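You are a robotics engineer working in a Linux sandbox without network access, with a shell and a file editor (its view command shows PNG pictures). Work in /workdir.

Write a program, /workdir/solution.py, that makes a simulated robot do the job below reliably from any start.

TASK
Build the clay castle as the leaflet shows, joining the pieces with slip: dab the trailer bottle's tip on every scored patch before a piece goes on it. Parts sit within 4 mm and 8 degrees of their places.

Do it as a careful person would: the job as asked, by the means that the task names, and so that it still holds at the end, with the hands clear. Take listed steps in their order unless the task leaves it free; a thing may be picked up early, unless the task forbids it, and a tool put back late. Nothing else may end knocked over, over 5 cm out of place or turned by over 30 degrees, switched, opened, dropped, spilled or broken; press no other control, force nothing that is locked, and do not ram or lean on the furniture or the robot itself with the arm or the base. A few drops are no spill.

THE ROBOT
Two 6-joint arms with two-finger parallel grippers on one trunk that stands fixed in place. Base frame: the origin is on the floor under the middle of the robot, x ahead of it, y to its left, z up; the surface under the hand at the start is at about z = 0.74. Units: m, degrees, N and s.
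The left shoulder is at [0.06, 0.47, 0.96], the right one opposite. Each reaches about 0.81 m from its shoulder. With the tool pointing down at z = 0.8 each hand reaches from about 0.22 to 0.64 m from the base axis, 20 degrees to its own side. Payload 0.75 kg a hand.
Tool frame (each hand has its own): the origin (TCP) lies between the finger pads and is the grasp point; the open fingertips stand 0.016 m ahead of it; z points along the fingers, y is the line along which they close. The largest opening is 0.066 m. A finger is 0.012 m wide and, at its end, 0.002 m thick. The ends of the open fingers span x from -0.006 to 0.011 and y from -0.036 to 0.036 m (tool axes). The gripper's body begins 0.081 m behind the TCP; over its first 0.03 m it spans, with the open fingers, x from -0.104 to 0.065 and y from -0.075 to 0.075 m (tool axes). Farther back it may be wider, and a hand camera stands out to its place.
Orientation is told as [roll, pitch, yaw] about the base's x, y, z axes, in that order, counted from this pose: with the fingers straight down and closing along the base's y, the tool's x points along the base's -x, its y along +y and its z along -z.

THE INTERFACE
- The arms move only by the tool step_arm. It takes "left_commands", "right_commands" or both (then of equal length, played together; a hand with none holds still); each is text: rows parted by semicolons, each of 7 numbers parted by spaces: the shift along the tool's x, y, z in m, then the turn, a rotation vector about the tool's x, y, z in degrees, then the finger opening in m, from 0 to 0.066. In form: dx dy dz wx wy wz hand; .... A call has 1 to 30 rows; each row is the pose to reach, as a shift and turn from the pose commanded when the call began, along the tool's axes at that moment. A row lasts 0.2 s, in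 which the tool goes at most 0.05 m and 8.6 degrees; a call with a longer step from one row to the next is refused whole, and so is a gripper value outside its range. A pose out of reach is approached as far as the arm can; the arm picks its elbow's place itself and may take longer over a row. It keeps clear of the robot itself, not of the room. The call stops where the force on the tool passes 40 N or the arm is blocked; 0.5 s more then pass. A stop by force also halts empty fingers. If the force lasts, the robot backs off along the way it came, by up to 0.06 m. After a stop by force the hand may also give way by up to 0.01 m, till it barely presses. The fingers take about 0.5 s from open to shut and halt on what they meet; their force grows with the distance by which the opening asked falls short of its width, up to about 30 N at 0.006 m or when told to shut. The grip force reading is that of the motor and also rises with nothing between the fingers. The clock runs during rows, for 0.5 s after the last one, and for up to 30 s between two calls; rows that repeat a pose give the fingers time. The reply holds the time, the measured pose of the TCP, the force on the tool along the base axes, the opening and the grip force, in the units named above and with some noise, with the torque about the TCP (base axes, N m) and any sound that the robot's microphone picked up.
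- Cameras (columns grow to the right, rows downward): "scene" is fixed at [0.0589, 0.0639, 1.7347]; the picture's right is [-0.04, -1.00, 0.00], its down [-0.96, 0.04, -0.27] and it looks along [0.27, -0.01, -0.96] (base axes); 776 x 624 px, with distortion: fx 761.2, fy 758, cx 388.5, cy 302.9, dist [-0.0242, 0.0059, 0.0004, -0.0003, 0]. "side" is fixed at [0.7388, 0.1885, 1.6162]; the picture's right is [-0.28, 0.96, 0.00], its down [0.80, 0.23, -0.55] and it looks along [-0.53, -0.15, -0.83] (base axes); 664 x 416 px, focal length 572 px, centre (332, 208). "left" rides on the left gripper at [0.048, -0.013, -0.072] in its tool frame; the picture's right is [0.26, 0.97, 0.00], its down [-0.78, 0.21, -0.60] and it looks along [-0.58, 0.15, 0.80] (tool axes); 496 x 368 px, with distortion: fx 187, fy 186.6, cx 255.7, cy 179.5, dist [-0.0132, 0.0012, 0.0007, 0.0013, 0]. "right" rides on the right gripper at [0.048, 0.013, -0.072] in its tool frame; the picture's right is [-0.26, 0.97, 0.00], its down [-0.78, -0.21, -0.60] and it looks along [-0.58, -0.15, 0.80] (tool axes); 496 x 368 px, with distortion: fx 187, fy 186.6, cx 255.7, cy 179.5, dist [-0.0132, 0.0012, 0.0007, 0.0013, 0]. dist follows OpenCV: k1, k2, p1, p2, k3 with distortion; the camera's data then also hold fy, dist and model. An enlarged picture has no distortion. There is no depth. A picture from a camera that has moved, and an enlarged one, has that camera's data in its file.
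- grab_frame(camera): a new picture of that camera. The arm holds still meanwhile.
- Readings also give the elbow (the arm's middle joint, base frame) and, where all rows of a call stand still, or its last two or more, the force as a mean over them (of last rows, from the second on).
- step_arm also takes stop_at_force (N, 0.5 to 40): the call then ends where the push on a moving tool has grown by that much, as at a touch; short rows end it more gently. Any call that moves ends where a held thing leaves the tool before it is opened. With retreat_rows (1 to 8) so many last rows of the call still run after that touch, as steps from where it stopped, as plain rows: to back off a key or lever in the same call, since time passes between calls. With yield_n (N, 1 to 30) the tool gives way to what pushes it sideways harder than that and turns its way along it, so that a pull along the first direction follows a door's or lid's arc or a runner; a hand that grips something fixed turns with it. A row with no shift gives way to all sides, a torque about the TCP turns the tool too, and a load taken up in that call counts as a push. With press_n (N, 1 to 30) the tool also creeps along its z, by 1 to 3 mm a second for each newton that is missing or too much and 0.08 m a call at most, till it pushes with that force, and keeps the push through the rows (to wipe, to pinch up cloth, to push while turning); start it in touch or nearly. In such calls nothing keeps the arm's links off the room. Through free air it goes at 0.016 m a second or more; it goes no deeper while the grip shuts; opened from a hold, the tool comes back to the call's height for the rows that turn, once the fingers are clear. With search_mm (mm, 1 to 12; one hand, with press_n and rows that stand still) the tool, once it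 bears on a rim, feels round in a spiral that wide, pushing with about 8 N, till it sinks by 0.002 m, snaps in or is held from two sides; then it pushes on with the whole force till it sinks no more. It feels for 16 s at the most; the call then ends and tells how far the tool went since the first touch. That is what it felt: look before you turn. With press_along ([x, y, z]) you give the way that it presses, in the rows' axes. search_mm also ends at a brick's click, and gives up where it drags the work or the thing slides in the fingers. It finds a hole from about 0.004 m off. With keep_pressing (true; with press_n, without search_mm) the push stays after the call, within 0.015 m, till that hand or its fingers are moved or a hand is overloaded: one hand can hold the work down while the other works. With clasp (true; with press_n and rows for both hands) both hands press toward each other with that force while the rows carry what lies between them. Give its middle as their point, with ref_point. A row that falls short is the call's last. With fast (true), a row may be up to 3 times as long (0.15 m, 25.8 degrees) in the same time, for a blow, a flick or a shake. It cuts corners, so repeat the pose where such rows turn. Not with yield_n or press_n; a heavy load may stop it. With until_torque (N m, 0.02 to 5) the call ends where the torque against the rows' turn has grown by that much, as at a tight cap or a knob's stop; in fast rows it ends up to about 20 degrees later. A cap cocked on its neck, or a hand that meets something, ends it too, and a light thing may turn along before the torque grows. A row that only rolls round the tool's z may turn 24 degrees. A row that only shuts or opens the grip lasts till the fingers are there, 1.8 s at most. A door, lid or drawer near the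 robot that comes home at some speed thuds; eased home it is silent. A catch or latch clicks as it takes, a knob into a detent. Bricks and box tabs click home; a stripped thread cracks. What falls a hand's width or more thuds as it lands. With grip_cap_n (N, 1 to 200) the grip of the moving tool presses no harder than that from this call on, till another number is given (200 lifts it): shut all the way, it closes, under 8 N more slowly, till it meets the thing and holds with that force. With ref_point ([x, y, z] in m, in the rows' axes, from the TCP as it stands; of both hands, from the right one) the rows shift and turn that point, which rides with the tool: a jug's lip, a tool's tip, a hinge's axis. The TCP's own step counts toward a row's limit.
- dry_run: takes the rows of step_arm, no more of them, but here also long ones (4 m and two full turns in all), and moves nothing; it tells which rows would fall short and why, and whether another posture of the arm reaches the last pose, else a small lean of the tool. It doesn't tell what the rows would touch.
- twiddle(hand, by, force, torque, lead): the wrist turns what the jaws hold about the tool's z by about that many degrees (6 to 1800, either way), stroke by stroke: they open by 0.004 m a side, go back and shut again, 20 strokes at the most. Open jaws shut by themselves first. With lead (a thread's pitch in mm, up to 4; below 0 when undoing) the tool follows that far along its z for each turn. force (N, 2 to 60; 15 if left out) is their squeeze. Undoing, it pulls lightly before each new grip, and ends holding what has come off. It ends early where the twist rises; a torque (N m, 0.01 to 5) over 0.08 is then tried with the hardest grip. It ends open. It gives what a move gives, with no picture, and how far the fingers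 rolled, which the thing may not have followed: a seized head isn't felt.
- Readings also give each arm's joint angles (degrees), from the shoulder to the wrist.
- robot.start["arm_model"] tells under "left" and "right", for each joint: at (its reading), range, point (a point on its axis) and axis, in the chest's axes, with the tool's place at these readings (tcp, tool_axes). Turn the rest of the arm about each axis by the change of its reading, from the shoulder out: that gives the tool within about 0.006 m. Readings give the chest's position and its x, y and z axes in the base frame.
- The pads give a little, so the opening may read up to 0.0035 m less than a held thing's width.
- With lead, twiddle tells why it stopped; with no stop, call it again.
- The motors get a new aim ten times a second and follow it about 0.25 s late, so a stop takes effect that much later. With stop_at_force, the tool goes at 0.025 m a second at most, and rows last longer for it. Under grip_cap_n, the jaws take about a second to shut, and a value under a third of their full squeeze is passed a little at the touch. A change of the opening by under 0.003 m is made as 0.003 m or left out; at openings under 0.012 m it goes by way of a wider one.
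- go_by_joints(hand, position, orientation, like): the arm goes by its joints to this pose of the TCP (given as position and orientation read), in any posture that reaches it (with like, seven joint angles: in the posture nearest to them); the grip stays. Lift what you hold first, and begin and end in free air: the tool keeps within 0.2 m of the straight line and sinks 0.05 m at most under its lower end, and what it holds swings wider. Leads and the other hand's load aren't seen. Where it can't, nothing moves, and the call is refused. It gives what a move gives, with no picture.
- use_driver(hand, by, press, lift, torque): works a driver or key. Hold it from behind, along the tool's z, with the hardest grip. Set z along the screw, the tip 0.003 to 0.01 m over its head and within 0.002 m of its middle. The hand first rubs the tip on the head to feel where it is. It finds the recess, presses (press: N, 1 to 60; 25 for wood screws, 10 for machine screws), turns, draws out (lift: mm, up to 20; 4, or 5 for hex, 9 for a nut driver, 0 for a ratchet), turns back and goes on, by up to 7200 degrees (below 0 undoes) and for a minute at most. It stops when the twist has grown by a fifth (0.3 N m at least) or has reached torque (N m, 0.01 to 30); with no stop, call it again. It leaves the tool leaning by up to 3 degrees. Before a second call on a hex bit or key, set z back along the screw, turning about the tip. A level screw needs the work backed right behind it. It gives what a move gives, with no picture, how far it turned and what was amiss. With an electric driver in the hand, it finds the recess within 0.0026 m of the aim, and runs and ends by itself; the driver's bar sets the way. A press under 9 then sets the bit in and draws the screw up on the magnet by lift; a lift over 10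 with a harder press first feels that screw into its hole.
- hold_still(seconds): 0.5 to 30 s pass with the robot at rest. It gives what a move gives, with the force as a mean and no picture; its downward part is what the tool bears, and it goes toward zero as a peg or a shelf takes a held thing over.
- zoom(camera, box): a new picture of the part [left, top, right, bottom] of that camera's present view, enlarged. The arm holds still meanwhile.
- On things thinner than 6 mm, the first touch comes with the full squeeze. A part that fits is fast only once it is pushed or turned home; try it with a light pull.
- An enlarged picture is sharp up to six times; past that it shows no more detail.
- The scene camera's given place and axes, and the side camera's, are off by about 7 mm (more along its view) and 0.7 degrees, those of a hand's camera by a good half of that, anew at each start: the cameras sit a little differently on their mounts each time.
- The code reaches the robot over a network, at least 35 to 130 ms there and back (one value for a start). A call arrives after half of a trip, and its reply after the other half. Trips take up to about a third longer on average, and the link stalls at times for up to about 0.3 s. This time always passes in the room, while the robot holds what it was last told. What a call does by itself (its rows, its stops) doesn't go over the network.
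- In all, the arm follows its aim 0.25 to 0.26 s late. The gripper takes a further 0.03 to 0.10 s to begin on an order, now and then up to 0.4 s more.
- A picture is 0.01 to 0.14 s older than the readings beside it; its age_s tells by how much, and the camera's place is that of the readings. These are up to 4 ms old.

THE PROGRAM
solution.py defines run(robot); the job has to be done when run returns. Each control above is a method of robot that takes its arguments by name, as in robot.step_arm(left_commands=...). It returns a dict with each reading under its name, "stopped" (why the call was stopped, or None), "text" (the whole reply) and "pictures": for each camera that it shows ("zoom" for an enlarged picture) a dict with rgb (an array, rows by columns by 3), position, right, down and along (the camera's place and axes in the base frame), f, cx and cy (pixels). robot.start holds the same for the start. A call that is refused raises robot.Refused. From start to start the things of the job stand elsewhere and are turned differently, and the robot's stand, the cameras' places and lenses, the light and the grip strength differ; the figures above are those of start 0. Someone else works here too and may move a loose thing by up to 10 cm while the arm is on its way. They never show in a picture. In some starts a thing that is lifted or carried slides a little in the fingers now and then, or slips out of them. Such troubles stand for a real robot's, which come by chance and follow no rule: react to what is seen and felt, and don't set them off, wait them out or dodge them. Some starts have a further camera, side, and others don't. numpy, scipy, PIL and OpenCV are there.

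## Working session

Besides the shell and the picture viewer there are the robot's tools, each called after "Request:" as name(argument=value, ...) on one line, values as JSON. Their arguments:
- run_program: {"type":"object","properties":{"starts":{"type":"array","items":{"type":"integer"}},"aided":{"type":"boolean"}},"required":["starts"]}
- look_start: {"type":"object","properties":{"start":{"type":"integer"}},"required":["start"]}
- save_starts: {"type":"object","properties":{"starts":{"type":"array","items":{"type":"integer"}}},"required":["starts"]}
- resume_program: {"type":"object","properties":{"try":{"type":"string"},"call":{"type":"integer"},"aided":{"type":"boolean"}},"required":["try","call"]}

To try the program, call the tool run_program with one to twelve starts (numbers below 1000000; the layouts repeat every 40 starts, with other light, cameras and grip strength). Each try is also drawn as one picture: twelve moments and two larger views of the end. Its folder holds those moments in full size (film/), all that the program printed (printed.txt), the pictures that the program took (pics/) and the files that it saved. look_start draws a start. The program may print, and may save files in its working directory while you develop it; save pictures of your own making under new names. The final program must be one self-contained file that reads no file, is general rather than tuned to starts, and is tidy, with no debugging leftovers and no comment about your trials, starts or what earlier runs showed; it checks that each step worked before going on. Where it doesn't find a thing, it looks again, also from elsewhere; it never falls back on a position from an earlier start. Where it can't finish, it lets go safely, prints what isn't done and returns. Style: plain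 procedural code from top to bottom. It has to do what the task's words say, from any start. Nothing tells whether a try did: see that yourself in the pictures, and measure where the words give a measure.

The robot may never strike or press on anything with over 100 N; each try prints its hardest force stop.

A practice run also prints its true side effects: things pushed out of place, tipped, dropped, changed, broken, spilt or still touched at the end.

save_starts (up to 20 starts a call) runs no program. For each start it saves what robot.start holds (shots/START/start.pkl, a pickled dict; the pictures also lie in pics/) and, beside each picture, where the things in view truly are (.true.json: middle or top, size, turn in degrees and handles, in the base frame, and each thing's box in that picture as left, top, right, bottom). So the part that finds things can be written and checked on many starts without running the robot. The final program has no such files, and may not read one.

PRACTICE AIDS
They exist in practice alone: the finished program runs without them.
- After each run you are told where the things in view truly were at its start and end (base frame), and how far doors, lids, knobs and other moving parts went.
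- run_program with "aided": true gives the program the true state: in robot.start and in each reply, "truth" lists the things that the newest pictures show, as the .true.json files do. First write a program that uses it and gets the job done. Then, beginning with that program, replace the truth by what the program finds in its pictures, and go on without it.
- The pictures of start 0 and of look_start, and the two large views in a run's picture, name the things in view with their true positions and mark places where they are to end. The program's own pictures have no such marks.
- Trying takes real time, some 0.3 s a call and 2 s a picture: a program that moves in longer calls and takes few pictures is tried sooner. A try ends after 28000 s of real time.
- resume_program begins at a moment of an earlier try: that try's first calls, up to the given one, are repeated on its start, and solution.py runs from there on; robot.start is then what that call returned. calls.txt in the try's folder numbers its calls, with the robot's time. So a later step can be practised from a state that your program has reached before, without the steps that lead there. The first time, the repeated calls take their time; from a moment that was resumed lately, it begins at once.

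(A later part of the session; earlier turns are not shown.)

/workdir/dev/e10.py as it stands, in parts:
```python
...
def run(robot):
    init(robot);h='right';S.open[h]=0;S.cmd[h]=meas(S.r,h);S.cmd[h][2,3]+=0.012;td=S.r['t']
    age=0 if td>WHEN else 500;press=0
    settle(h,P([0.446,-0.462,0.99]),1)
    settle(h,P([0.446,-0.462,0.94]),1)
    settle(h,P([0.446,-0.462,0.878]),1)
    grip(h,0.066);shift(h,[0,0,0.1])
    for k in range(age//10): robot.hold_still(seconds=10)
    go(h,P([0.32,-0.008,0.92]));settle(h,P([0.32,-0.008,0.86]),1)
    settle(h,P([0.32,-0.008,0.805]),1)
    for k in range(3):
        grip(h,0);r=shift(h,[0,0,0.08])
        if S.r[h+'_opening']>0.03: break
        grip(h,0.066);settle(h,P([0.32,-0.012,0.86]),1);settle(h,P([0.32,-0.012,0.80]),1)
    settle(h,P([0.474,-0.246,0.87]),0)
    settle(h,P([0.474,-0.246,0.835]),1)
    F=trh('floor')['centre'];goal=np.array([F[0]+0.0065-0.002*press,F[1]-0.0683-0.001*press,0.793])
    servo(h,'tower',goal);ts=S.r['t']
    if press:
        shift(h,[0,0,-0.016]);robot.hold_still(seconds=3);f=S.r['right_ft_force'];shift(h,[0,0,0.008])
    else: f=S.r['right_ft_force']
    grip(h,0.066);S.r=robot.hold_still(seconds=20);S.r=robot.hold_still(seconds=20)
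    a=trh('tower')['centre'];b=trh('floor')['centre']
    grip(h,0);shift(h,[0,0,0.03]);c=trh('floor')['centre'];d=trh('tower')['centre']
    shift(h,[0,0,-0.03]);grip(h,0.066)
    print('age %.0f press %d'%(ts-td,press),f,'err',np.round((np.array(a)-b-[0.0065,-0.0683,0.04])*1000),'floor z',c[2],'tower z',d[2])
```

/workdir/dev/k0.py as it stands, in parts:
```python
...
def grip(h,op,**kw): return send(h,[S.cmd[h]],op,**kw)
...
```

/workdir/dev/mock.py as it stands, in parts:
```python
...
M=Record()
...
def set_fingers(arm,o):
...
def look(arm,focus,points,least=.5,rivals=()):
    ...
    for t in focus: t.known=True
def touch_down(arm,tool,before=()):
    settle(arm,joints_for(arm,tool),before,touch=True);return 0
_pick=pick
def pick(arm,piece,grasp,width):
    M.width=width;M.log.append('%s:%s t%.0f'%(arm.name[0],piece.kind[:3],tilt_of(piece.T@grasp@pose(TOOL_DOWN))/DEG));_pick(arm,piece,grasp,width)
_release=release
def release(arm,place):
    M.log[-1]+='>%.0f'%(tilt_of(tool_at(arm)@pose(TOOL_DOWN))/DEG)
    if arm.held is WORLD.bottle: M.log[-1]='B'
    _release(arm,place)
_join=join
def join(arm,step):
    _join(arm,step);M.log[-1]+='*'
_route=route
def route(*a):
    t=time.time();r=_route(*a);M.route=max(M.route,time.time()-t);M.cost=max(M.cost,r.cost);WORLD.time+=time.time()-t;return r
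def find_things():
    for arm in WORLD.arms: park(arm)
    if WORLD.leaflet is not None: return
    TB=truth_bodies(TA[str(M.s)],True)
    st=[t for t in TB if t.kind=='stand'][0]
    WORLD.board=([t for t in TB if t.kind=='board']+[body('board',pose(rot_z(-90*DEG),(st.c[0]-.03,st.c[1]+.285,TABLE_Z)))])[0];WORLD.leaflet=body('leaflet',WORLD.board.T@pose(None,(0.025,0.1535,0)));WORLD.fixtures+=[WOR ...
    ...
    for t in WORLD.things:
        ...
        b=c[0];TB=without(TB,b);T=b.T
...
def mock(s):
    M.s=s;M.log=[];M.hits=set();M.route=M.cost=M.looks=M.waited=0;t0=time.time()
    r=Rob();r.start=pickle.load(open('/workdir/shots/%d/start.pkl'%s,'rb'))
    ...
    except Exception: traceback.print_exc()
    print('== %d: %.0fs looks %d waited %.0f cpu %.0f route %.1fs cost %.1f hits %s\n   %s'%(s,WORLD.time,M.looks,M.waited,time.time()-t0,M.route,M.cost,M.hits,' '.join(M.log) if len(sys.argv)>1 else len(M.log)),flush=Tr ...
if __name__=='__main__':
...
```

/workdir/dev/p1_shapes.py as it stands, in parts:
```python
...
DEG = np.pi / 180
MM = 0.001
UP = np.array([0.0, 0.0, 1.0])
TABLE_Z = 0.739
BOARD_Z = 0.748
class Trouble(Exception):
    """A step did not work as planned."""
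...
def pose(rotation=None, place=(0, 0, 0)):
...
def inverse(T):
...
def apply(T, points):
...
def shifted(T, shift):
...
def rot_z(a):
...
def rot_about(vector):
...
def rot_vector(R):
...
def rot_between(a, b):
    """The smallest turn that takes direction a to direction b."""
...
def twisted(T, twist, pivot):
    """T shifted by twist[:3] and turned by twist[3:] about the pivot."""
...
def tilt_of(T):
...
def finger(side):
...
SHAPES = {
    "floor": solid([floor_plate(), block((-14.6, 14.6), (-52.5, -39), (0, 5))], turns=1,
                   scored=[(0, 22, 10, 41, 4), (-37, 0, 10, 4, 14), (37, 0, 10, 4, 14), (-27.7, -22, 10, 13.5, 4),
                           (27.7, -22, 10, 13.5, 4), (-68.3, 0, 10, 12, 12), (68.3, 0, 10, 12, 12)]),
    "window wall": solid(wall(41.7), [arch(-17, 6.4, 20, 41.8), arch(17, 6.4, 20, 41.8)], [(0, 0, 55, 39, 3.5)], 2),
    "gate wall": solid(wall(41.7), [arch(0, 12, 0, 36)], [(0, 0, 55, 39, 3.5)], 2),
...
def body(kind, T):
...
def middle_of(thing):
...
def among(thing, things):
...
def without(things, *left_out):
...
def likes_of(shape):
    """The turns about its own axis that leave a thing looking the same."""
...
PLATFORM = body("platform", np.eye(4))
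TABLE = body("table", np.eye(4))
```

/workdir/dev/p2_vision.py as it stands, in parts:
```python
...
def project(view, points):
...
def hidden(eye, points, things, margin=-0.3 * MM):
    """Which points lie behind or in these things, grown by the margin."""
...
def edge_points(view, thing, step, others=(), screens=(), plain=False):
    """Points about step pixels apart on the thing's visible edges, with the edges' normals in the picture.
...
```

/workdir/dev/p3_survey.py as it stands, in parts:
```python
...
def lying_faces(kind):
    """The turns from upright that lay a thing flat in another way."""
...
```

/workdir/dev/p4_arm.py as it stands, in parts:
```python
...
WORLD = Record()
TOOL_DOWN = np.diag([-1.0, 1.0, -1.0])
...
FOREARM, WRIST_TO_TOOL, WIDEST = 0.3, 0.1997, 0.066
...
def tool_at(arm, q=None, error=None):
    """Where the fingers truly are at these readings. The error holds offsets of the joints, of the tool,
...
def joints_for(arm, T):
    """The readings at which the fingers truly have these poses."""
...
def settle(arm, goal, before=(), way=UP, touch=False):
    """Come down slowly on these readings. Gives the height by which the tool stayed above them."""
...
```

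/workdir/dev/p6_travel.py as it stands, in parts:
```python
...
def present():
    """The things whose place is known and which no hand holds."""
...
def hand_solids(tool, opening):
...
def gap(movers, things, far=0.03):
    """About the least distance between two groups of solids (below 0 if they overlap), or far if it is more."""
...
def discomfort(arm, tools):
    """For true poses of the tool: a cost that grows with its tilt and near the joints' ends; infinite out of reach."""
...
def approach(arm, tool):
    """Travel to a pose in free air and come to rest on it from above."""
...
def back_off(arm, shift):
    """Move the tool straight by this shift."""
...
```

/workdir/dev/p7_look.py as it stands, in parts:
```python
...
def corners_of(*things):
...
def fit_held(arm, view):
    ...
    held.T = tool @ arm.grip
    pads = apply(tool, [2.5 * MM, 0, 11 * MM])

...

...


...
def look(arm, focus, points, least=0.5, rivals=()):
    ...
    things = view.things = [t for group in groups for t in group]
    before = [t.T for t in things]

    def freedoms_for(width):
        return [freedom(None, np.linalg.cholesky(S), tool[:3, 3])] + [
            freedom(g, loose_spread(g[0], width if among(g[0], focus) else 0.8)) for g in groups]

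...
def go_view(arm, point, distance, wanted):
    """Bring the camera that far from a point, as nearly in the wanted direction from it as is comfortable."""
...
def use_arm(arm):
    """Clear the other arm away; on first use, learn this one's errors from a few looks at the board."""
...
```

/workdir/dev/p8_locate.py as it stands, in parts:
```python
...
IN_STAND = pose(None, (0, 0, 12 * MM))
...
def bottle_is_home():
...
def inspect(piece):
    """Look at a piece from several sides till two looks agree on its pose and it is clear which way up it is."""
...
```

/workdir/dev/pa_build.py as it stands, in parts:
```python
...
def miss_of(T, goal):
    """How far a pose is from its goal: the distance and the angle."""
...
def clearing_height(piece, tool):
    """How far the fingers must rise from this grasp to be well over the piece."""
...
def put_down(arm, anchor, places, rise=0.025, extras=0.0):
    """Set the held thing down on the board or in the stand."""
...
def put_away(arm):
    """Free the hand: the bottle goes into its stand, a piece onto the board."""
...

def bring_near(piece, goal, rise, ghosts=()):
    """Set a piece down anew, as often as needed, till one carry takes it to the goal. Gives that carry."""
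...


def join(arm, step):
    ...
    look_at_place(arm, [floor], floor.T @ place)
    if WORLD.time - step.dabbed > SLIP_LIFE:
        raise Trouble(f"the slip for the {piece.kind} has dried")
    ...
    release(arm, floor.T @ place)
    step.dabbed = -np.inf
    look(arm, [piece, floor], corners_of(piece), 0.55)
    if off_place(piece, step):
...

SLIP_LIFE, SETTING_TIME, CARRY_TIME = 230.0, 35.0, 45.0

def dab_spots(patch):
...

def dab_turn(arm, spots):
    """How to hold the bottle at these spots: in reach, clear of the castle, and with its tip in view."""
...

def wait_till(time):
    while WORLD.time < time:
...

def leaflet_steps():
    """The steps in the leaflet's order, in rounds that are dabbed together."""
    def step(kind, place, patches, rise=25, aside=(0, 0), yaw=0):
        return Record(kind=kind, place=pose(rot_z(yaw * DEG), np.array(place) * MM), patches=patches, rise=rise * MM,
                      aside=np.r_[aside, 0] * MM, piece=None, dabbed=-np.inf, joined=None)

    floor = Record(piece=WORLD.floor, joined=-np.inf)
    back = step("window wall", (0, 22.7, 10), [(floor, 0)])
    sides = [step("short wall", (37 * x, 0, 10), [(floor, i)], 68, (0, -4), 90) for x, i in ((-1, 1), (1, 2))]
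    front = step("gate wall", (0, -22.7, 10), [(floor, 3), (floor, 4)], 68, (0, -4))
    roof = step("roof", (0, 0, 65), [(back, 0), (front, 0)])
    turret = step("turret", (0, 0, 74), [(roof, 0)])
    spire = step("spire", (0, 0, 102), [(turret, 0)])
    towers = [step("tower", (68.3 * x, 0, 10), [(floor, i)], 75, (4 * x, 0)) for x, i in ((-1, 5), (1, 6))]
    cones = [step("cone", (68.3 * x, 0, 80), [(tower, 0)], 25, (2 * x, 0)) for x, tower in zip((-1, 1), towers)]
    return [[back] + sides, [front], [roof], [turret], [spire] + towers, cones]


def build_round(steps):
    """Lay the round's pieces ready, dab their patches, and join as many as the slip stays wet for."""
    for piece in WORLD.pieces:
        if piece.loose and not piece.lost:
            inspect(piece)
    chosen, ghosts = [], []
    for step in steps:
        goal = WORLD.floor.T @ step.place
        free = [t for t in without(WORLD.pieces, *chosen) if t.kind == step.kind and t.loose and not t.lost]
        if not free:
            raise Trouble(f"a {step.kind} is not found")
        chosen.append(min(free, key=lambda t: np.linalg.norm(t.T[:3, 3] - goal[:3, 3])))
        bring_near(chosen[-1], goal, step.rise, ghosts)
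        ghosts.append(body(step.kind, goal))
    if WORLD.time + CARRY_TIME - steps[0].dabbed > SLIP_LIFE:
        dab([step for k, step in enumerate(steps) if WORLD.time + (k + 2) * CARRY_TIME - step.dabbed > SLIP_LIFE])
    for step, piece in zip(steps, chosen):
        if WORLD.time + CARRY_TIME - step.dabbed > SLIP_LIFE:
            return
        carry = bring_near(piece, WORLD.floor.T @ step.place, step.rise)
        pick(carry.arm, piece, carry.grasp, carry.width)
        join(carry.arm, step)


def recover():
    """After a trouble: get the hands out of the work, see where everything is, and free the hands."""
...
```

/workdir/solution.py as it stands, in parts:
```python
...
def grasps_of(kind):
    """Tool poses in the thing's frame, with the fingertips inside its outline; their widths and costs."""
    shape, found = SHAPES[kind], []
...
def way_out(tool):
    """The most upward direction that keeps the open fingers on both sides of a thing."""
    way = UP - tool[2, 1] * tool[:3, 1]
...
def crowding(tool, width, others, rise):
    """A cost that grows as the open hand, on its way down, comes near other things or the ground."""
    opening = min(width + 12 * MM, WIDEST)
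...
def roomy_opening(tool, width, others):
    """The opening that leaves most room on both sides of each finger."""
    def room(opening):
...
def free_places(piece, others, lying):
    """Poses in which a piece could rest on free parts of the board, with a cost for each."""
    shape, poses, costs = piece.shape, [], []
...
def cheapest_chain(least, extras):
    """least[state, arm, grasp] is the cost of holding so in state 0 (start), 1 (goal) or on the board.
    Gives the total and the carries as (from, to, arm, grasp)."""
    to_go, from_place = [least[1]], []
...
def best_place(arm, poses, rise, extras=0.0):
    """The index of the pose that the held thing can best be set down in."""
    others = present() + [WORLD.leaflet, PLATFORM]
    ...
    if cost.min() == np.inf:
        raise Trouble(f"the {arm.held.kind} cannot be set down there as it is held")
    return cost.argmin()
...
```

```bash
cd /workdir; cat > dev/p9_route.py <<'E'


# ---------------------------------------------------------------- grasps, and routes by way of the board

# For each kind: the axis along which the fingers close, x and z of the spot that they pinch, how far their
# tips go past it (all in mm), and a cost.
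PINCHES = {
    "window wall": [(1, 0, 44, 7, 0), (2, 0, 0, 7, 1)],
    "gate wall": [(1, 0, 46, 7, 0), (2, 22, 0, 7, 1)],
    "short wall": [(1, 0, 49.5, 7, 0), (0, 0, 42, 7, 0.2), (0, 0, 28, 7, 0.4)],
    "roof": [(1, 0, 4.5, 7, 0)],
    "turret": [(1, 0, 14, 7, 0), (2, 0, 0, 7, 0.2), (1, 0, 14, -2, 0.5), (2, 0, 0, -2, 0.7)],
    "spire": [(1, 0, 5, 7, 0)],
    "tower": [(1, 0, 52, 7, 0), (1, 0, 36, 7, 0.3)],
    "cone": [(1, 0, 5, 7, 0)],
    "bottle": [(1, 0, 112, 7, 0), (1, 0, 96, 7, 0.2), (1, 0, 82, 7, 0.5)],
}
PADS = np.array([2.65, 0, 11]) * MM
CARRY_COST = 3.0


def grasps_of(kind):
    """Tool poses in the thing's frame, with the fingertips inside its outline; their widths and costs."""
    shape, found = SHAPES[kind], []
    low, high = shape.parts[0].corners.min(0), shape.parts[0].corners.max(0)
    for (axis, x, z, past, cost), sign, angle in itertools.product(PINCHES[kind], (1, -1), range(0, 360, 10)):
        closing = sign * np.eye(3)[axis]
        along = rot_about(closing * angle * DEG) @ np.eye(3)[(axis + 1) % 3]
        across = np.cross(closing, along)
        spot = np.where(closing, (low + high) / 2, np.array([x, 0, z]) * MM)
        room = np.where(along > 0, high - spot, spot - low) - 1.6 * MM - 5 * MM * np.abs(across)
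        advance = min([past * MM] + [r / abs(a) for r, a in zip(room, along) if abs(a) > 0.1])
        T = pose(np.c_[across, closing, along], spot + (advance - 16 * MM) * along - PADS[0] * across)
        if (sign > 0 or axis == 2) and advance > -2.5 * MM and gap([body("palm", T)], [body(kind, np.eye(4))]) > 0:
            found.append((T, (high - low)[axis], cost + max(across[2], 0) + (7 * MM - advance) / (15 * MM)))
    return Record(**dict(zip(("T", "width", "cost"), map(np.array, zip(*found)))))


def way_out(tool):
    """The most upward direction that keeps the open fingers on both sides of a thing."""
    way = UP - tool[2, 1] * tool[:3, 1]
    return way / np.linalg.norm(way)


def corridor(tool, opening, others, rise):
    return min(gap(hand_solids(shifted(tool, h * way_out(tool)), opening), others, 14 * MM)
               for h in np.linspace(0, rise, int(rise / 0.02) + 2))


def crowding(tool, width, others, rise):
    """A cost that grows as the open hand, on its way down, comes near other things or the ground."""
    opening = min(width + 12 * MM, WIDEST)
    near = corridor(tool, opening, others, rise)
    low = gap(hand_solids(tool, opening), [TABLE, WORLD.board], 1 * MM)
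    return np.inf if near < 1.5 * MM or low < -2.5 * MM else 3 * (1 - near / (14 * MM)) ** 2 + (1 - low / MM) / 2


def roomy_opening(tool, width, others):
    """The opening that leaves most room on both sides of each finger."""
    def room(opening):
        low = gap(hand_solids(tool, opening), [TABLE, WORLD.board], 1 * MM)
        return min(corridor(tool, opening, others, 0.02), (opening - width) / 2) + 2 * low

    return max((min(width + extra * MM, WIDEST) for extra in (9, 13, 18, 24)), key=room)


def hand_costs(arm, tools, rise):
    """The discomfort of many tool poses and of those above them; infinite where the palm would meet the board."""
    cost = np.full(tools.shape[:-2], np.inf)
    chosen = (tools[..., 2, 2] < -0.45) & (np.abs(tools[..., 2, 1]) < 0.65)
    some = tools[chosen]
    clear = (some[:, 2, :3] @ SHAPES["palm"].corners.T).min(1) + some[:, 2, 3] - BOARD_Z
    low = discomfort(arm, some) + 6 * some[:, 2, 1] ** 2
    low += np.where(clear < -3 * MM, np.inf, np.maximum(1 - clear / (15 * MM), 0))
    some[:, 2, 3] += np.broadcast_to(rise, cost.shape)[chosen] + 12 * MM
    cost[chosen] = np.maximum(low, discomfort(arm, some))
    return cost


def cheapest(cost, extra):
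    """The index of the least cost and that cost; the part extra(index) is worked out only for the likely ones."""
    checked = np.zeros(len(cost), bool)
    while cost.min(initial=np.inf) < np.inf and not checked[cost.argmin()]:
        i = cost.argmin()
        cost[i], checked[i] = cost[i] + extra(i), True
    return (cost.argmin(), cost.min()) if len(cost) else (0, np.inf)


def free_places(piece, others, lying):
    """Poses in which a piece could rest on free parts of the board, with a cost for each."""
    board, shape, cell, corner = WORLD.board, piece.shape, 2 * MM, np.array([-0.4, -0.2])
    taken = np.zeros((200, 400), np.uint8)
    for thing in others:
        for part in thing.shape.parts:
            outline = ((apply(inverse(board.T) @ thing.T, part.corners)[:, :2] - corner) / cell).astype(np.int32)
            cv2.fillConvexPoly(taken, cv2.convexHull(outline), 1)
            cv2.polylines(taken, [cv2.convexHull(outline)], True, 1, 1 + 12 * among(thing, [WORLD.floor, WORLD.stand]))
    room = cv2.distanceTransform(1 - taken, cv2.DIST_L2, 5) * cell
    spots = np.array(list(itertools.product(np.arange(-0.3, 0.301, 0.01), np.arange(-0.1, 0.101, 0.01))))
    zones = np.floor(spots[:, 0] / 0.0751) * 2 + (spots[:, 1] > 0)
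    poses, costs = [], []
    for R in [np.eye(3)] + (lying_faces(piece.kind) if lying else []):
        upright = R[2, 2] > 0.9
        for yaw in np.arange(0, 360 / (shape.turns or 360), 15) if upright else np.arange(0, 360, 30):
            turn = rot_z(yaw * DEG) @ R
            dots = (shape.parts[0].dots - shape.middle) @ turn.T
            foot = spots[:, None] + dots[:, :2]
            column, row = ((foot - corner) / cell).astype(int).transpose(2, 0, 1)
            inland = (board.shape.corners.max(0)[:2] - np.abs(foot)).min((1, 2))
            spare = np.minimum(room[row, column].min(1), 4 * (inland - 4 * MM))
            for zone in np.unique(zones):
                i = np.argmax(np.where(zones == zone, spare, -1))
                if spare[i] > 12 * MM:
                    middle = np.r_[spots[i], BOARD_Z - TABLE_Z - ((shape.corners - shape.middle) @ turn[2]).min()]
                    poses.append(board.T @ pose(turn, middle - turn @ shape.middle))
                    costs.append(2 * max(1 - spare[i] / 0.05, 0) + 0.7 * (not upright))
    return np.array(poses).reshape(-1, 4, 4), np.array(costs)


def cheapest_chain(least):
    """least[state, arm, grasp] is the cost of holding so in state 0 (start), 1 (goal) or on the board.
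    Gives the total and the carries as (from, to, arm, grasp)."""
    to_go, from_place = [least[1]], []
    for _ in range(3 if len(least) > 2 else 0):
        from_place.append((least[2:] + to_go[-1]).min((1, 2)) + CARRY_COST)
        to_go.append((least[2:] + from_place[-1][:, None, None]).min(0))
    totals = [(least[0] + cost).min() for cost in to_go]
    state, carries = 0, []
    for remaining in range(int(np.argmin(totals)), -1, -1):
        arm, grasp = np.unravel_index(np.argmin(least[state] + to_go[remaining]), least.shape[1:])
        target = 2 + np.argmin(least[2:, arm, grasp] + from_place[remaining - 1]) if remaining else 1
        carries.append((state, target, arm, grasp))
        state = target
    return min(totals), carries


def askew(tools, angle):
    """Tool poses turned about the upright line through their pads: the closing fingers then turn the thing."""
    turned = pose(rot_z(angle)) @ tools
    turned[..., :3, 3] = tools[..., :3, 3] + (tools[..., :3, :3] - turned[..., :3, :3]) @ PADS
    return turned


def chain_through(piece, goals, goal_costs, places, place_costs, rise, others):
    """The first carry of the cheapest chain from where the piece is, by way of these places, to one of the goals."""
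    grasps, likes = grasps_of(piece.kind), likes_of(piece.shape)
    skews = np.array([0] if piece.flat and not piece.shape.turns else [0, -14, 14, -27, 27]) * DEG
    poses = np.concatenate([[piece.T] * len(skews), goals, places])
    tools = (poses[:, None] @ likes)[:, :, None] @ grasps.T
    tools[:len(skews)] = [askew(tools[0], skew) for skew in skews]
    states = np.r_[[0] * len(skews), [1] * len(goals), 2 + np.arange(len(places))]
    extras = np.r_[np.abs(skews) / (6 * DEG), goal_costs, np.asarray(place_costs) / 2]
    spans = np.r_[0.032 * np.abs(np.sin(skews)), np.zeros(len(poses) - len(skews))]
    tools = tools.reshape(-1, len(grasps.T), 4, 4)
    states, extras, spans = (np.repeat(a, len(likes)) for a in (states.astype(int), extras, spans))
    rises, first = np.where(states == 1, rise, 0.04), np.searchsorted(states, np.arange(states[-1] + 2))
    cost = np.stack([hand_costs(arm, tools, rises[:, None]) + grasps.cost / 2 + extras[:, None]
                     for arm in WORLD.arms], 1)
    least, checked = np.minimum.reduceat(cost, first[:-1]), set()

    def best_in(state, arm, grasp):
        return first[state] + cost[first[state]:first[state + 1], arm, grasp].argmin()

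    for _ in range(1500):
        total, carries = cheapest_chain(least)
        if total == np.inf:
            break
        holds = {(best_in(state, arm, grasp), grasp) for *ends, arm, grasp in carries for state in ends} - checked
        if not holds:
            _, end, arm, grasp = carries[0]
            start = best_in(0, arm, grasp)
            return Record(arm=WORLD.arms[arm], grasp=inverse(piece.T) @ tools[start, grasp], width=grasps.width[grasp],
                          span=grasps.width[grasp] + spans[start], cost=total, last=end == 1,
                          place=poses[best_in(end, arm, grasp) // len(likes)])
        for i, grasp in holds:
            cost[i, :, grasp] += crowding(tools[i, grasp], grasps.width[grasp] + spans[i], others, rises[i])
            least[states[i], :, grasp] = cost[first[states[i]]:first[states[i] + 1], :, grasp].min(0)
        checked |= holds
    return None


def route(piece, goals, goal_costs, rise, near):
    """The first carry of the cheapest way to one of the goals, past the near things: straight there, or by new
    grasps on the board. None if there is no way."""
    others = near + [WORLD.leaflet, PLATFORM]
    carry = chain_through(piece, goals, goal_costs, np.zeros((0, 4, 4)), [], rise, others)
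    if piece is not WORLD.bottle and (carry is None or carry.cost > CARRY_COST + 1.5):
        places, costs = free_places(piece, near, tilt_of(piece.T) > 40 * DEG)
        carry = chain_through(piece, goals, goal_costs, places, costs, rise, others) or carry
    return carry


def best_place(arm, poses, rise, extras=0.0):
    """The index of the pose that the held thing can best be set down in."""
    others = present() + [WORLD.leaflet, PLATFORM]
    tools = poses @ inverse(arm.grip)
    cost = hand_costs(arm, tools, rise) + extras + 0.15 * np.nan_to_num(np.abs(joints_for(arm, tools) - arm.q).max(1))
    best, total = cheapest(cost, lambda i: crowding(tools[i], arm.width, others, rise))
    if total == np.inf:
        raise Trouble(f"the {arm.held.kind} cannot be set down there as it is held")
    return best
E
python3 - <<'E'
s=open('/workdir/dev/pa_build.py').read()
a=s.index('def pick(');b=s.index('def touch_down')
s=s[:a]+'''def closed_grip(piece, tool):
    """How a piece sits once the fingers have closed on it from this pose: centred, and flat against the pads."""
    seen = inverse(piece.T) @ tool
    closing, pads = seen[:3, 1], apply(seen, PADS)
    square = closing * (np.abs(closing) == np.abs(closing).max() if piece.shape.turns else np.array([1, 1, 0]))
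    square /= np.linalg.norm(square)
    slide = square * (square @ (piece.shape.middle - pads))
    return inverse(twisted(seen, np.r_[slide, rot_vector(rot_between(closing, square))], pads))


def pick(piece, carry):
    """Look at the piece from just above, come down around it, close and lift."""
    arm, grasp = carry.arm, carry.grasp
    use_arm(arm)
    arm.asked = roomy_opening(piece.T @ grasp, carry.span, without(present(), piece) + [WORLD.leaflet, PLATFORM])
    way = way_out(piece.T @ grasp)
    above = min(clearing_height(piece, piece.T @ grasp), 0.06) * way
    variant = piece.variants[:1]
    for _ in range(3):
        approach(arm, shifted(piece.T @ grasp, above))
        look(arm, [piece], corners_of(piece))
        if variant and variant[0] is not piece.variants[0]:
            raise Trouble(f"the {piece.kind} lies another way up than it seemed")
        distance, angle = miss_of(tool_at(arm), shifted(piece.T @ grasp, above))
        if distance < 4 * MM and angle < 5 * DEG:
            break
    for attempt in range(3):
        settle(arm, joints_for(arm, piece.T @ grasp), way=way)
        miss = tool_at(arm)[:3, 3] - (piece.T @ grasp)[:3, 3]
        if miss @ way > 7 * MM or attempt == 2 and np.linalg.norm(miss) > 4 * MM:
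            raise Trouble(f"the fingers did not get around the {piece.kind}")
        if np.linalg.norm(miss - (miss @ way) * way) < 1.3 * MM and abs(miss @ way) < 1.6 * MM:
            break
    set_fingers(arm, 0)
    if not -5 * MM < arm.opening - carry.width < 3 * MM:
        set_fingers(arm, carry.span + 14 * MM)
        WORLD.doubted = [piece]
        raise Trouble(f"the fingers did not close on the {piece.kind}")
    arm.held, arm.width, arm.grip = piece, carry.width, closed_grip(piece, tool_at(arm))
    back_off(arm, (0.085 if piece is WORLD.bottle else 0.03) * way)


'''+s[b:]
a=s.index('def bring_near(');b=s.index('def join(')
s=s[:a]+'''def move_on_board(piece, carry):
    pick(piece, carry)
    put_down(carry.arm, WORLD.board, inverse(WORLD.board.T) @ carry.place @ likes_of(piece.shape))
    look(carry.arm, [piece], corners_of(piece))


def clear_away(points, works_without):
    """Move the loose piece away that keeps the hand from these points; works_without(pieces) tells which it is."""
    def distance(place):
        return np.linalg.norm((points - place)[:, :2], axis=1).min()

    loose = sorted((t for t in present() if t.loose and among(t, WORLD.pieces)), key=lambda t: distance(middle_of(t)))
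    for count, blocker in enumerate(loose[:6], 1):
        if works_without(loose[:count]):
            inspect(blocker)
            near = without(present(), blocker)
            places, costs = free_places(blocker, near, False)
            costs += [12 * max(1 - distance(T[:3, 3]) / 0.17, 0) for T in places]
            carry = route(blocker, places, costs, 0.04, near) if len(places) else None
            if carry:
                move_on_board(blocker, carry)
            return carry is not None
    return False


def bring_near(piece, goal, rise, ghosts=()):
    """Set a piece down anew, as often as needed, till one carry takes it to the goal. Gives that carry.

    ghosts stand in for pieces that will be in the castle by then."""
    def route_without(pieces):
        return route(piece, [goal], [0], rise, without(present(), piece, *pieces) + list(ghosts))

    for _ in range(7):
        inspect(piece)
        carry = route_without([])
        if carry is None:
            if not clear_away(np.array([middle_of(piece), goal[:3, 3]]), route_without):
                break
        elif carry.last:
            return carry
        else:
            move_on_board(piece, carry)
    raise Trouble(f"no grasp takes the {piece.kind} to its place")


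'''+s[b:]
a=s.index('def dab_turn(');b=s.index('def wait_till(')
s=s[:a]+'''def tip_in_view(arm, grip):
    arm.lens.T = arm.mount
    pixel = project(arm.lens, grip[:3, 3])
    return ((pixel > 8) & (pixel < arm.lens.size - 8)).all()


def dab_turn(arm, grip, spots, things):
    """How to hold the bottle at these spots: in reach, clear of the castle, its tip in view. Gives the cost too."""
    leans = [np.eye(3)] + [rot_about(np.array([np.cos(a), np.sin(a), 0]) * tilt * DEG)
                           for tilt in (8, 16, 24, 32, 42) for a in np.arange(12) * np.pi / 6]
    turns = np.array([lean @ rot_z(yaw * DEG) for lean in leans for yaw in range(0, 360, 15)])
    bottles = np.tile(np.eye(4), (len(turns), len(spots), 1, 1))
    bottles[..., :3, :3], bottles[..., :3, 3] = turns[:, None], spots
    tools = bottles @ inverse(grip)
    cost = hand_costs(arm, tools, 0.02).max(1) + (np.arccos(turns[:, 2, 2].clip(-1, 1)) / (28 * DEG)) ** 2
    cost += 0.2 * np.nan_to_num(np.abs(joints_for(arm, tools[:, 0]) - arm.q).max(1))

    def hindrance(i):
        near = 9 * MM
        for tool, T in zip(tools[i], bottles[i]):
            near = min(gap([body("bottle but its tip", T)], things, near),
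                       gap(hand_solids(tool, 0.04), things, near + 3 * MM) - 3 * MM)
            if near < 3 * MM:
                return np.inf
        unseen = hidden(apply(tools[i, 0], arm.mount[:3, 3]), spots + 3 * MM * UP, things, 1 * MM)
        return 4 * (1 - near / (9 * MM)) + 1.5 * unseen.mean()

    best, total = cheapest(cost, hindrance)
    return turns[best], total


def bottle_carry(arm, patches, left_out=()):
    """The grasp of the bottle in its stand that serves these patches best; None if none serves the first."""
    bottle, grasps = WORLD.bottle, grasps_of("bottle")
    things = without(present(), bottle, *left_out) + [WORLD.leaflet, PLATFORM]
    slants = np.arctan2(-grasps.T[:, 2, 0], -grasps.T[:, 2, 2]) / DEG
    likings = grasps.cost + np.abs(slants - 20) / 30 + [1.5 - 1.5 * tip_in_view(arm, inverse(T)) for T in grasps.T]
    best = Record(cost=np.inf)
    for g in sorted(np.flatnonzero((slants > 15) & (slants < 55)), key=lambda g: likings[g]):
        tools = bottle.T @ likes_of(bottle.shape) @ grasps.T[g]
        like, cost = cheapest(hand_costs(arm, tools, 0.085), lambda i: crowding(tools[i], 0.04, things, 0.085))
        cost = cost / 2 + likings[g]
        for k, spots in enumerate(patches):
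            if cost < best.cost:
                trouble = dab_turn(arm, inverse(grasps.T[g]), spots, things)[1]
                cost += max(trouble - 1.5, 0) if trouble < np.inf or k == 0 else 30
        if cost < best.cost:
            best = Record(arm=arm, grasp=inverse(bottle.T) @ tools[like], width=grasps.width[g], span=grasps.width[g],
                          cost=cost)
    return best if best.cost < np.inf else None


def dab_patch(arm, support, spots):
    """Touch these spots of a piece with the bottle's tip. Tells whether the grip allowed it."""
    R, cost = dab_turn(arm, arm.grip, apply(support.T, spots), present() + [WORLD.leaflet, PLATFORM])
    if cost == np.inf:
        return False

    def tool_for(spot, height):
        return pose(R, apply(support.T, spot) + height * UP) @ inverse(arm.grip)

    def look_at_tip():
        bottle = apply(tool_at(arm) @ arm.grip, [(0, 0, 0), (0, 0, 0.09)])
        return look(arm, [WORLD.floor] if in_view else [], np.vstack([apply(support.T, spots), bottle]))

    in_view = tip_in_view(arm, arm.grip)
    if not in_view:
        go_view(arm, apply(support.T, spots[0]), 0.26, UP)
        look(arm, [WORLD.floor], corners_of(*WORLD.castle))
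    for height in (25 * MM, 8 * MM):
        approach(arm, tool_for(spots[0], height))
        look_at_tip()
    touched, before = 0.0, ()
    for spot in spots:
        touched += 0.7 * touch_down(arm, tool_for(spot, touched), before)
        if touched > 6 * MM:
            raise Trouble("the bottle met something on its way down")
        before = [(joints_for(arm, shifted(tool_at(arm), 9 * MM * UP)), 2)]
    back_off(arm, 25 * MM * UP)
    look_at_tip()
    return True


def dab(patches):
    """Take the bottle, dab these patches, and put it back; with a new grasp where one does not serve for all."""
    bottle, arm = WORLD.bottle, WORLD.arms[1]
    if not bottle_is_home():
        carry = bring_near(bottle, WORLD.stand.T @ IN_STAND, 0.082)
        pick(bottle, carry)
        put_away(carry.arm)
    for _ in range(len(patches) + 2):
        spots = [apply(patch.under.piece.T, patch.spots) for patch in patches]
        carry = bottle_carry(arm, spots)
        if carry is None:
            if not clear_away(np.array([spots[0][0], middle_of(bottle)]), lambda out: bottle_carry(arm, spots[:1], out)):
                break
            continue
        pick(bottle, carry)
        while patches:
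            wait_till(patches[0].under.joined + SETTING_TIME - 10)
            began = WORLD.time
            if not dab_patch(arm, patches[0].under.piece, patches[0].spots):
                break
            patches.pop(0).dabbed = began + 8
        put_away(arm)
        if not patches:
            return
    raise Trouble("the bottle cannot be brought to a patch")


'''+s[b:]
a=s.index('def leaflet_steps(');b=s.index('def recover(')
s=s[:a]+'''def leaflet_steps():
    """The steps in the leaflet's order, in rounds that are dabbed together."""
    def step(kind, place, patches, rise=25, aside=(0, 0), yaw=0):
        patches = [Record(under=under, spots=dab_spots(SHAPES[under.kind].scored[i]), dabbed=-np.inf)
                   for under, i in patches]
        return Record(kind=kind, place=pose(rot_z(yaw * DEG), np.array(place) * MM), patches=patches, rise=rise * MM,
                      aside=np.r_[aside, 0] * MM, piece=None, joined=None)

    floor = Record(kind="floor", piece=WORLD.floor, joined=-np.inf)
    back = step("window wall", (0, 22.7, 10), [(floor, 0)])
    sides = [step("short wall", (37 * x, 0, 10), [(floor, i)], 68, (0, -4), 90) for x, i in ((-1, 1), (1, 2))]
    front = step("gate wall", (0, -22.7, 10), [(floor, 3), (floor, 4)], 68, (0, -4))
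    roof = step("roof", (0, 0, 65), [(back, 0), (front, 0)])
    turret = step("turret", (0, 0, 74), [(roof, 0)])
    spire = step("spire", (0, 0, 102), [(turret, 0)])
    towers = [step("tower", (68.3 * x, 0, 10), [(floor, i)], 75, (4 * x, 0)) for x, i in ((-1, 5), (1, 6))]
    cones = [step("cone", (68.3 * x, 0, 80), [(tower, 0)], 25, (2 * x, 0)) for x, tower in zip((-1, 1), towers)]
    return [[back, *sides, front], [roof], [turret], [spire, *towers], cones]


def stays_wet(step, seconds):
    return all(WORLD.time + seconds - patch.dabbed < SLIP_LIFE for patch in step.patches)


def build_round(steps):
    """Lay the round's pieces ready, dab their patches, and join as many as the slip stays wet for."""
    for piece in WORLD.pieces:
        if piece.loose and not piece.lost:
            inspect(piece)
    chosen, ghosts = [], []
    for step in steps:
        goal = WORLD.floor.T @ step.place
        free = [t for t in without(WORLD.pieces, *chosen) if t.kind == step.kind and t.loose and not t.lost]
        if not free:
            raise Trouble(f"a {step.kind} is not found")
        chosen.append(min(free, key=lambda t: np.linalg.norm(t.T[:3, 3] - goal[:3, 3])))
        bring_near(chosen[-1], goal, step.rise, ghosts)
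        ghosts.append(body(step.kind, goal))
    if not stays_wet(steps[0], CARRY_TIME):
        dab([patch for k, step in enumerate(steps) if not stays_wet(step, (k + 3) * CARRY_TIME)
             for patch in step.patches])
    for step, piece in zip(steps, chosen):
        if not stays_wet(step, CARRY_TIME):
            return
        carry = bring_near(piece, WORLD.floor.T @ step.place, step.rise)
        pick(piece, carry)
        join(carry.arm, step)


'''+s[b:]
s=s.replace("    if WORLD.time - step.dabbed > SLIP_LIFE:","    if not stays_wet(step, -10):")
s=s.replace("    step.dabbed = -np.inf\n","    for patch in step.patches:\n        patch.dabbed = -np.inf\n")
s=s.replace("230.0, 35.0, 45.0","210.0, 35.0, 30.0")
open('/workdir/dev/pa_build.py','w').write(s)
s=open('/workdir/dev/p7_look.py').read()
s=s.replace("pads = apply(tool, [2.5 * MM, 0, 11 * MM])","pads = apply(tool, PADS)")
s=s.replace('''    before = [t.T for t in things]

''','''    before = [t.T for t in things]
    if not focus and sum(len(edge_points(view, t, 4, things, view.riders)[0]) for t in things) < 100:
        return view

''')
open('/workdir/dev/p7_look.py','w').write(s)
s=open('/workdir/dev/mock.py').read()
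s=s.replace('''def pick(arm,piece,grasp,width):
    M.width=width;M.log.append('%s:%s t%.0f'%(arm.name[0],piece.kind[:3],tilt_of(piece.T@grasp@pose(TOOL_DOWN))/DEG));_pick(arm,piece,grasp,width)''','''def pick(piece,c):
    M.width=c.width;M.log.append('%s:%s%s %.0f'%(c.arm.name[0],piece.kind[:3],'~'*int(c.span>c.width),tilt_of(piece.T@c.grasp@pose(TOOL_DOWN))/DEG));_pick(piece,c)''')
s=s.replace("M.log[-1]='B'","M.log[-1]='B%.0f/%.0f'%(np.arccos(-arm.grip[2,2])/DEG,np.linalg.norm(arm.grip[:3,3])*1000)")
s=s.replace("M.cost=max(M.cost,r.cost)","M.cost=max(M.cost,r.cost if r else 0)")
s=s.replace("def find_things():","""_bc=bottle_carry
def bottle_carry(*a):
    t=time.time();r=_bc(*a);M.route=max(M.route,time.time()-t);WORLD.time+=time.time()-t;return r
def find_things():""")
s=s.replace("    _join(arm,step);","    M.age=max(M.age,WORLD.time+12-min(p.dabbed for p in step.patches));_join(arm,step);")
s=s.replace("M.route=M.cost=","M.age=M.route=M.cost=").replace("waited %.0f","age %.0f").replace("M.looks,M.waited,","M.looks,M.age,")
open('/workdir/dev/mock.py','w').write(s)
E
export OMP_NUM_THREADS=1 OPENBLAS_NUM_THREADS=1; timeout 570 python3 dev/mock.py 0 4 8 10 12 13 14 15 18 19 21 22 23 24 25 27 30 31 32 33 34 35 37 2>&1 | grep -v "^Not done" | sed 's/^[0-9]* s: //' | uniq | cut -c1-330
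```

```text
Traceback (most recent call last):
  File "/workdir/dev/mock.py", line 73, in mock
    try: run(r)
         ~~~^^^
  File "/workdir/dev/pa_build.py", line 441, in run
    work(robot)
    ~~~~^^^^^^^
  File "/workdir/dev/pa_build.py", line 419, in work
    recover()
    ~~~~~~~^^
  File "/workdir/dev/pa_build.py", line 392, in recover
    find_things()
    ~~~~~~~~~~~^^
  File "/workdir/dev/mock.py", line 68, in find_things
    T=pose(R,b.c-R@t.shape.middle);T[2,3]+=max(0,TABLE_Z-lowest_of(T,t.shape))
                                                         ^^^^^^^^^
NameError: name 'lowest_of' is not defined. Did you mean: 'likes_of'?
== 4: 9s looks 0 age 0 cpu 0 route 0.0s cost 0.0 hits set()
   
Traceback (most recent call last):
  File "/workdir/dev/mock.py", line 73, in mock
    try: run(r)
         ~~~^^^
  File "/workdir/dev/pa_build.py", line 441, in run
    work(robot)
    ~~~~^^^^^^^
  File "/workdir/dev/pa_build.py", line 419, in work
    recover()
    ~~~~~~~^^
  File "/workdir/dev/pa_build.py", line 392, in recover
    find_things()
    ~~~~~~~~~~~^^
  File "/workdir/dev/mock.py", line 56, in find_things
    st=[t for t in TB if t.kind=='stand'][0]
       ~~~~~~~~~~~~~~~~~~~~~~~~~~~~~~~~~~^^^
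IndexError: list index out of range
== 0: 9s looks 0 age 0 cpu 0 route 0.0s cost 0.0 hits set()
   
Traceback (most recent call last):
  File "/workdir/dev/mock.py", line 73, in mock
    try: run(r)
         ~~~^^^
  File "/workdir/dev/pa_build.py", line 441, in run
    work(robot)
    ~~~~^^^^^^^
  File "/workdir/dev/pa_build.py", line 419, in work
    recover()
    ~~~~~~~^^
  File "/workdir/dev/pa_build.py", line 392, in recover
    find_things()
    ~~~~~~~~~~~^^
  File "/workdir/dev/mock.py", line 68, in find_things
    T=pose(R,b.c-R@t.shape.middle);T[2,3]+=max(0,TABLE_Z-lowest_of(T,t.shape))
                                                         ^^^^^^^^^
NameError: name 'lowest_of' is not defined. Did you mean: 'likes_of'?
== 8: 9s looks 0 age 0 cpu 0 route 0.0s cost 0.0 hits set()
   
Traceback (most recent call last):
  File "/workdir/dev/mock.py", line 73, in mock
    try: run(r)
         ~~~^^^
  File "/workdir/dev/pa_build.py", line 441, in run
    work(robot)
    ~~~~^^^^^^^
  File "/workdir/dev/pa_build.py", line 419, in work
    recover()
    ~~~~~~~^^
  File "/workdir/dev/pa_build.py", line 392, in recover
    find_things()
    ~~~~~~~~~~~^^
  File "/workdir/dev/mock.py", line 68, in find_things
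    T=pose(R,b.c-R@t.shape.middle);T[2,3]+=max(0,TABLE_Z-lowest_of(T,t.shape))
                                                         ^^^^^^^^^
NameError: name 'lowest_of' is not defined. Did you mean: 'likes_of'?
== 12: 9s looks 0 age 0 cpu 0 route 0.0s cost 0.0 hits set()
   
Traceback (most recent call last):
  File "/workdir/dev/mock.py", line 73, in mock
    try: run(r)
         ~~~^^^
  File "/workdir/dev/pa_build.py", line 441, in run
    work(robot)
    ~~~~^^^^^^^
  File "/workdir/dev/pa_build.py", line 419, in work
    recover()
    ~~~~~~~^^
  File "/workdir/dev/pa_build.py", line 392, in recover
    find_things()
    ~~~~~~~~~~~^^
  File "/workdir/dev/mock.py", line 56, in find_things
    st=[t for t in TB if t.kind=='stand'][0]
       ~~~~~~~~~~~~~~~~~~~~~~~~~~~~~~~~~~^^^
IndexError: list index out of range
== 13: 9s looks 0 age 0 cpu 0 route 0.0s cost 0.0 hits set()
   
== 14: 832s looks 119 age 142 cpu 14 route 2.4s cost 6.2 hits set()
   l:sho 0>0 B20/121 l:win 40>40* r:sho 40>40* r:sho 20>20* l:gat 30>30* r:roo 10>10 B20/121 r:roo 20>20* B20/121 r:tur 20>20* l:tow 0>0 B30/121 l:spi 30>30* l:tow 20>20* r:tow 10>10* B20/121 r:con 30>30* r:con 10>10*
== 10: 868s looks 125 age 134 cpu 15 route 0.9s cost 7.1 hits set()
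   l:win 30>30 l:sho 20>20 l:sho 10>10 l:gat 20>20 B20/121 r:win 20>20* r:sho 30>30* r:sho 10>10* r:gat 30>30* B20/121 r:roo 20>20* l:tur 0>0 B20/121 r:tur 20>20* B20/121 r:spi 20>20* l:tow 40>40* r:tow 20>20* B20/121 r:con 30>30* r:con 0>0*
== 15: 804s looks 113 age 146 cpu 12 route 2.4s cost 3.9 hits set()
   l:sho 0>0 B20/121 l:win 40>40* l:sho 30>30* r:sho 20>20* l:gat 30>30* B20/121 r:roo 20>20* B20/121 l:tur 30>30* B30/121 l:spi 30>30* l:tow 20>20* r:tow 10>10* B20/121 l:con 10>10* r:con 10>10*
Traceback (most recent call last):
  File "/workdir/dev/mock.py", line 73, in mock
    try: run(r)
         ~~~^^^
  File "/workdir/dev/pa_build.py", line 441, in run
    work(robot)
    ~~~~^^^^^^^
  File "/workdir/dev/pa_build.py", line 419, in work
    recover()
    ~~~~~~~^^
  File "/workdir/dev/pa_build.py", line 392, in recover
    find_things()
    ~~~~~~~~~~~^^
  File "/workdir/dev/mock.py", line 68, in find_things
    T=pose(R,b.c-R@t.shape.middle);T[2,3]+=max(0,TABLE_Z-lowest_of(T,t.shape))
                                                         ^^^^^^^^^
NameError: name 'lowest_of' is not defined. Did you mean: 'likes_of'?
== 19: 9s looks 0 age 0 cpu 0 route 0.0s cost 0.0 hits set()
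   
== 18: 797s looks 113 age 146 cpu 14 route 3.2s cost 3.8 hits set()
   B20/121 l:win 20>20* l:sho 10>10* l:sho 30>30* l:gat 20>20* B20/121 r:roo 30>30* B20/121 r:tur 30>30* l:tow 10>10 B40/105 r:spi 40>40* l:tow 10>10* r:tow 20>20* B20/121 l:con 30>30* r:con 20>20*
Traceback (most recent call last):
  File "/workdir/dev/mock.py", line 73, in mock
    try: run(r)
         ~~~^^^
  File "/workdir/dev/pa_build.py", line 441, in run
    work(robot)
    ~~~~^^^^^^^
  File "/workdir/dev/pa_build.py", line 419, in work
    recover()
    ~~~~~~~^^
  File "/workdir/dev/pa_build.py", line 392, in recover
    find_things()
    ~~~~~~~~~~~^^
  File "/workdir/dev/mock.py", line 68, in find_things
    T=pose(R,b.c-R@t.shape.middle);T[2,3]+=max(0,TABLE_Z-lowest_of(T,t.shape))
                                                         ^^^^^^^^^
NameError: name 'lowest_of' is not defined. Did you mean: 'likes_of'?
== 22: 9s looks 0 age 0 cpu 0 route 0.0s cost 0.0 hits set()
   
== 21: 830s looks 116 age 153 cpu 15 route 2.5s cost 4.0 hits set()
   l:sho 20>20 B20/121 l:win 40>40* l:sho 30>30* r:sho 10>10* l:gat 30>30* B20/121 r:roo 20>20* B20/121 r:tur 20>20* l:tow 20>20 B30/121 r:spi 20>20* l:tow 20>20* r:tow 10>10* B20/121 r:con 30>30* r:con 30>30*
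Traceback (most recent call last):
  File "/workdir/dev/mock.py", line 73, in mock
    try: run(r)
         ~~~^^^
  File "/workdir/dev/pa_build.py", line 441, in run
    work(robot)
    ~~~~^^^^^^^
  File "/workdir/dev/pa_build.py", line 419, in work
    recover()
    ~~~~~~~^^
  File "/workdir/dev/pa_build.py", line 392, in recover
    find_things()
    ~~~~~~~~~~~^^
  File "/workdir/dev/mock.py", line 68, in find_things
    T=pose(R,b.c-R@t.shape.middle);T[2,3]+=max(0,TABLE_Z-lowest_of(T,t.shape))
                                                         ^^^^^^^^^
NameError: name 'lowest_of' is not defined. Did you mean: 'likes_of'?
== 24: 8s looks 0 age 0 cpu 0 route 0.0s cost 0.0 hits set()
   
== 23: 819s looks 116 age 146 cpu 16 route 1.2s cost 5.6 hits set()
   l:sho 30>30 B20/121 l:win 30>30* r:sho 0>0* r:sho 10>10* l:gat 20>20* B20/121 r:roo 30>30* B20/121 r:tur 30>30* l:tow 0>0 B20/121 r:spi~ 20>20* l:tow 10>10* r:tow 10>10* B20/121 r:con 20>20* r:con 10>10*
Traceback (most recent call last):
  File "/workdir/dev/mock.py", line 73, in mock
    try: run(r)
         ~~~^^^
  File "/workdir/dev/pa_build.py", line 441, in run
    work(robot)
    ~~~~^^^^^^^
  File "/workdir/dev/pa_build.py", line 419, in work
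    recover()
    ~~~~~~~^^
  File "/workdir/dev/pa_build.py", line 392, in recover
    find_things()
    ~~~~~~~~~~~^^
  File "/workdir/dev/mock.py", line 68, in find_things
    T=pose(R,b.c-R@t.shape.middle);T[2,3]+=max(0,TABLE_Z-lowest_of(T,t.shape))
                                                         ^^^^^^^^^
NameError: name 'lowest_of' is not defined. Did you mean: 'likes_of'?
== 27: 9s looks 0 age 0 cpu 0 route 0.0s cost 0.0 hits set()
   
Traceback (most recent call last):
  File "/workdir/dev/mock.py", line 73, in mock
    try: run(r)
         ~~~^^^
  File "/workdir/dev/pa_build.py", line 441, in run
    work(robot)
    ~~~~^^^^^^^
  File "/workdir/dev/pa_build.py", line 419, in work
    recover()
    ~~~~~~~^^
  File "/workdir/dev/pa_build.py", line 392, in recover
    find_things()
    ~~~~~~~~~~~^^
  File "/workdir/dev/mock.py", line 56, in find_things
    st=[t for t in TB if t.kind=='stand'][0]
       ~~~~~~~~~~~~~~~~~~~~~~~~~~~~~~~~~~^^^
IndexError: list index out of range
== 30: 9s looks 0 age 0 cpu 0 route 0.0s cost 0.0 hits set()
   
Traceback (most recent call last):
  File "/workdir/dev/mock.py", line 73, in mock
    try: run(r)
         ~~~^^^
  File "/workdir/dev/pa_build.py", line 441, in run
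    work(robot)
    ~~~~^^^^^^^
  File "/workdir/dev/pa_build.py", line 419, in work
    recover()
    ~~~~~~~^^
  File "/workdir/dev/pa_build.py", line 392, in recover
    find_things()
    ~~~~~~~~~~~^^
  File "/workdir/dev/mock.py", line 68, in find_things
    T=pose(R,b.c-R@t.shape.middle);T[2,3]+=max(0,TABLE_Z-lowest_of(T,t.shape))
                                                         ^^^^^^^^^
NameError: name 'lowest_of' is not defined. Did you mean: 'likes_of'?
== 31: 8s looks 0 age 0 cpu 0 route 0.0s cost 0.0 hits set()
   
Traceback (most recent call last):
  File "/workdir/dev/mock.py", line 73, in mock
    try: run(r)
         ~~~^^^
  File "/workdir/dev/pa_build.py", line 441, in run
    work(robot)
    ~~~~^^^^^^^
  File "/workdir/dev/pa_build.py", line 419, in work
    recover()
    ~~~~~~~^^
  File "/workdir/dev/pa_build.py", line 392, in recover
    find_things()
    ~~~~~~~~~~~^^
  File "/workdir/dev/mock.py", line 68, in find_things
    T=pose(R,b.c-R@t.shape.middle);T[2,3]+=max(0,TABLE_Z-lowest_of(T,t.shape))
                                                         ^^^^^^^^^
NameError: name 'lowest_of' is not defined. Did you mean: 'likes_of'?
== 32: 9s looks 0 age 0 cpu 0 route 0.0s cost 0.0 hits set()
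   
== 25: 781s looks 110 age 147 cpu 12 route 1.8s cost 3.7 hits set()
   B20/121 l:win 30>30* r:sho 20>20* r:sho 30>30* l:gat 40>40* B20/121 r:roo 20>20* B20/121 l:tur 30>30* B30/121 l:spi 30>30* r:tow 20>20* l:tow 20>20* B20/121 r:con 10>10* r:con 40>40*
== 33: 792s looks 113 age 146 cpu 14 route 2.6s cost 3.1 hits set()
   B20/121 l:win 20>20* l:sho 10>10* r:sho 10>10* l:gat 10>10* B20/121 r:roo 30>30* B20/121 l:tur 10>10* l:tow 0>0 B30/121 r:spi 20>20* l:tow 10>10* r:tow 10>10* B20/121 r:con 30>30* r:con 20>20*
Traceback (most recent call last):
  File "/workdir/dev/mock.py", line 73, in mock
    try: run(r)
         ~~~^^^
  File "/workdir/dev/pa_build.py", line 441, in run
    work(robot)
    ~~~~^^^^^^^
  File "/workdir/dev/pa_build.py", line 419, in work
    recover()
    ~~~~~~~^^
  File "/workdir/dev/pa_build.py", line 392, in recover
    find_things()
    ~~~~~~~~~~~^^
  File "/workdir/dev/mock.py", line 68, in find_things
    T=pose(R,b.c-R@t.shape.middle);T[2,3]+=max(0,TABLE_Z-lowest_of(T,t.shape))
                                                         ^^^^^^^^^
NameError: name 'lowest_of' is not defined. Did you mean: 'likes_of'?
== 35: 9s looks 0 age 0 cpu 0 route 0.0s cost 0.0 hits set()
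   
== 34: 824s looks 116 age 145 cpu 13 route 2.7s cost 6.2 hits set()
   l:win 10>10 B20/121 r:win 40>40* r:sho 50>50* r:sho 30>30* l:gat 40>40* B20/121 r:roo 30>30* B20/121 l:tur 40>40* l:tow 0>0 B40/105 l:spi 50>50* l:tow 30>30* r:tow 20>20* B20/121 l:con 40>40* r:con 20>20*
== 37: 802s looks 113 age 146 cpu 14 route 3.0s cost 3.6 hits set()
   B20/121 l:win 30>30* l:sho 20>20* r:sho 30>30* l:gat 20>20* B20/121 l:roo 30>30* B20/121 l:tur 20>20* l:tow 10>10 B40/105 l:spi 20>20* l:tow 10>10* r:tow 20>20* B20/121 l:con 10>10* r:con 20>20*
```

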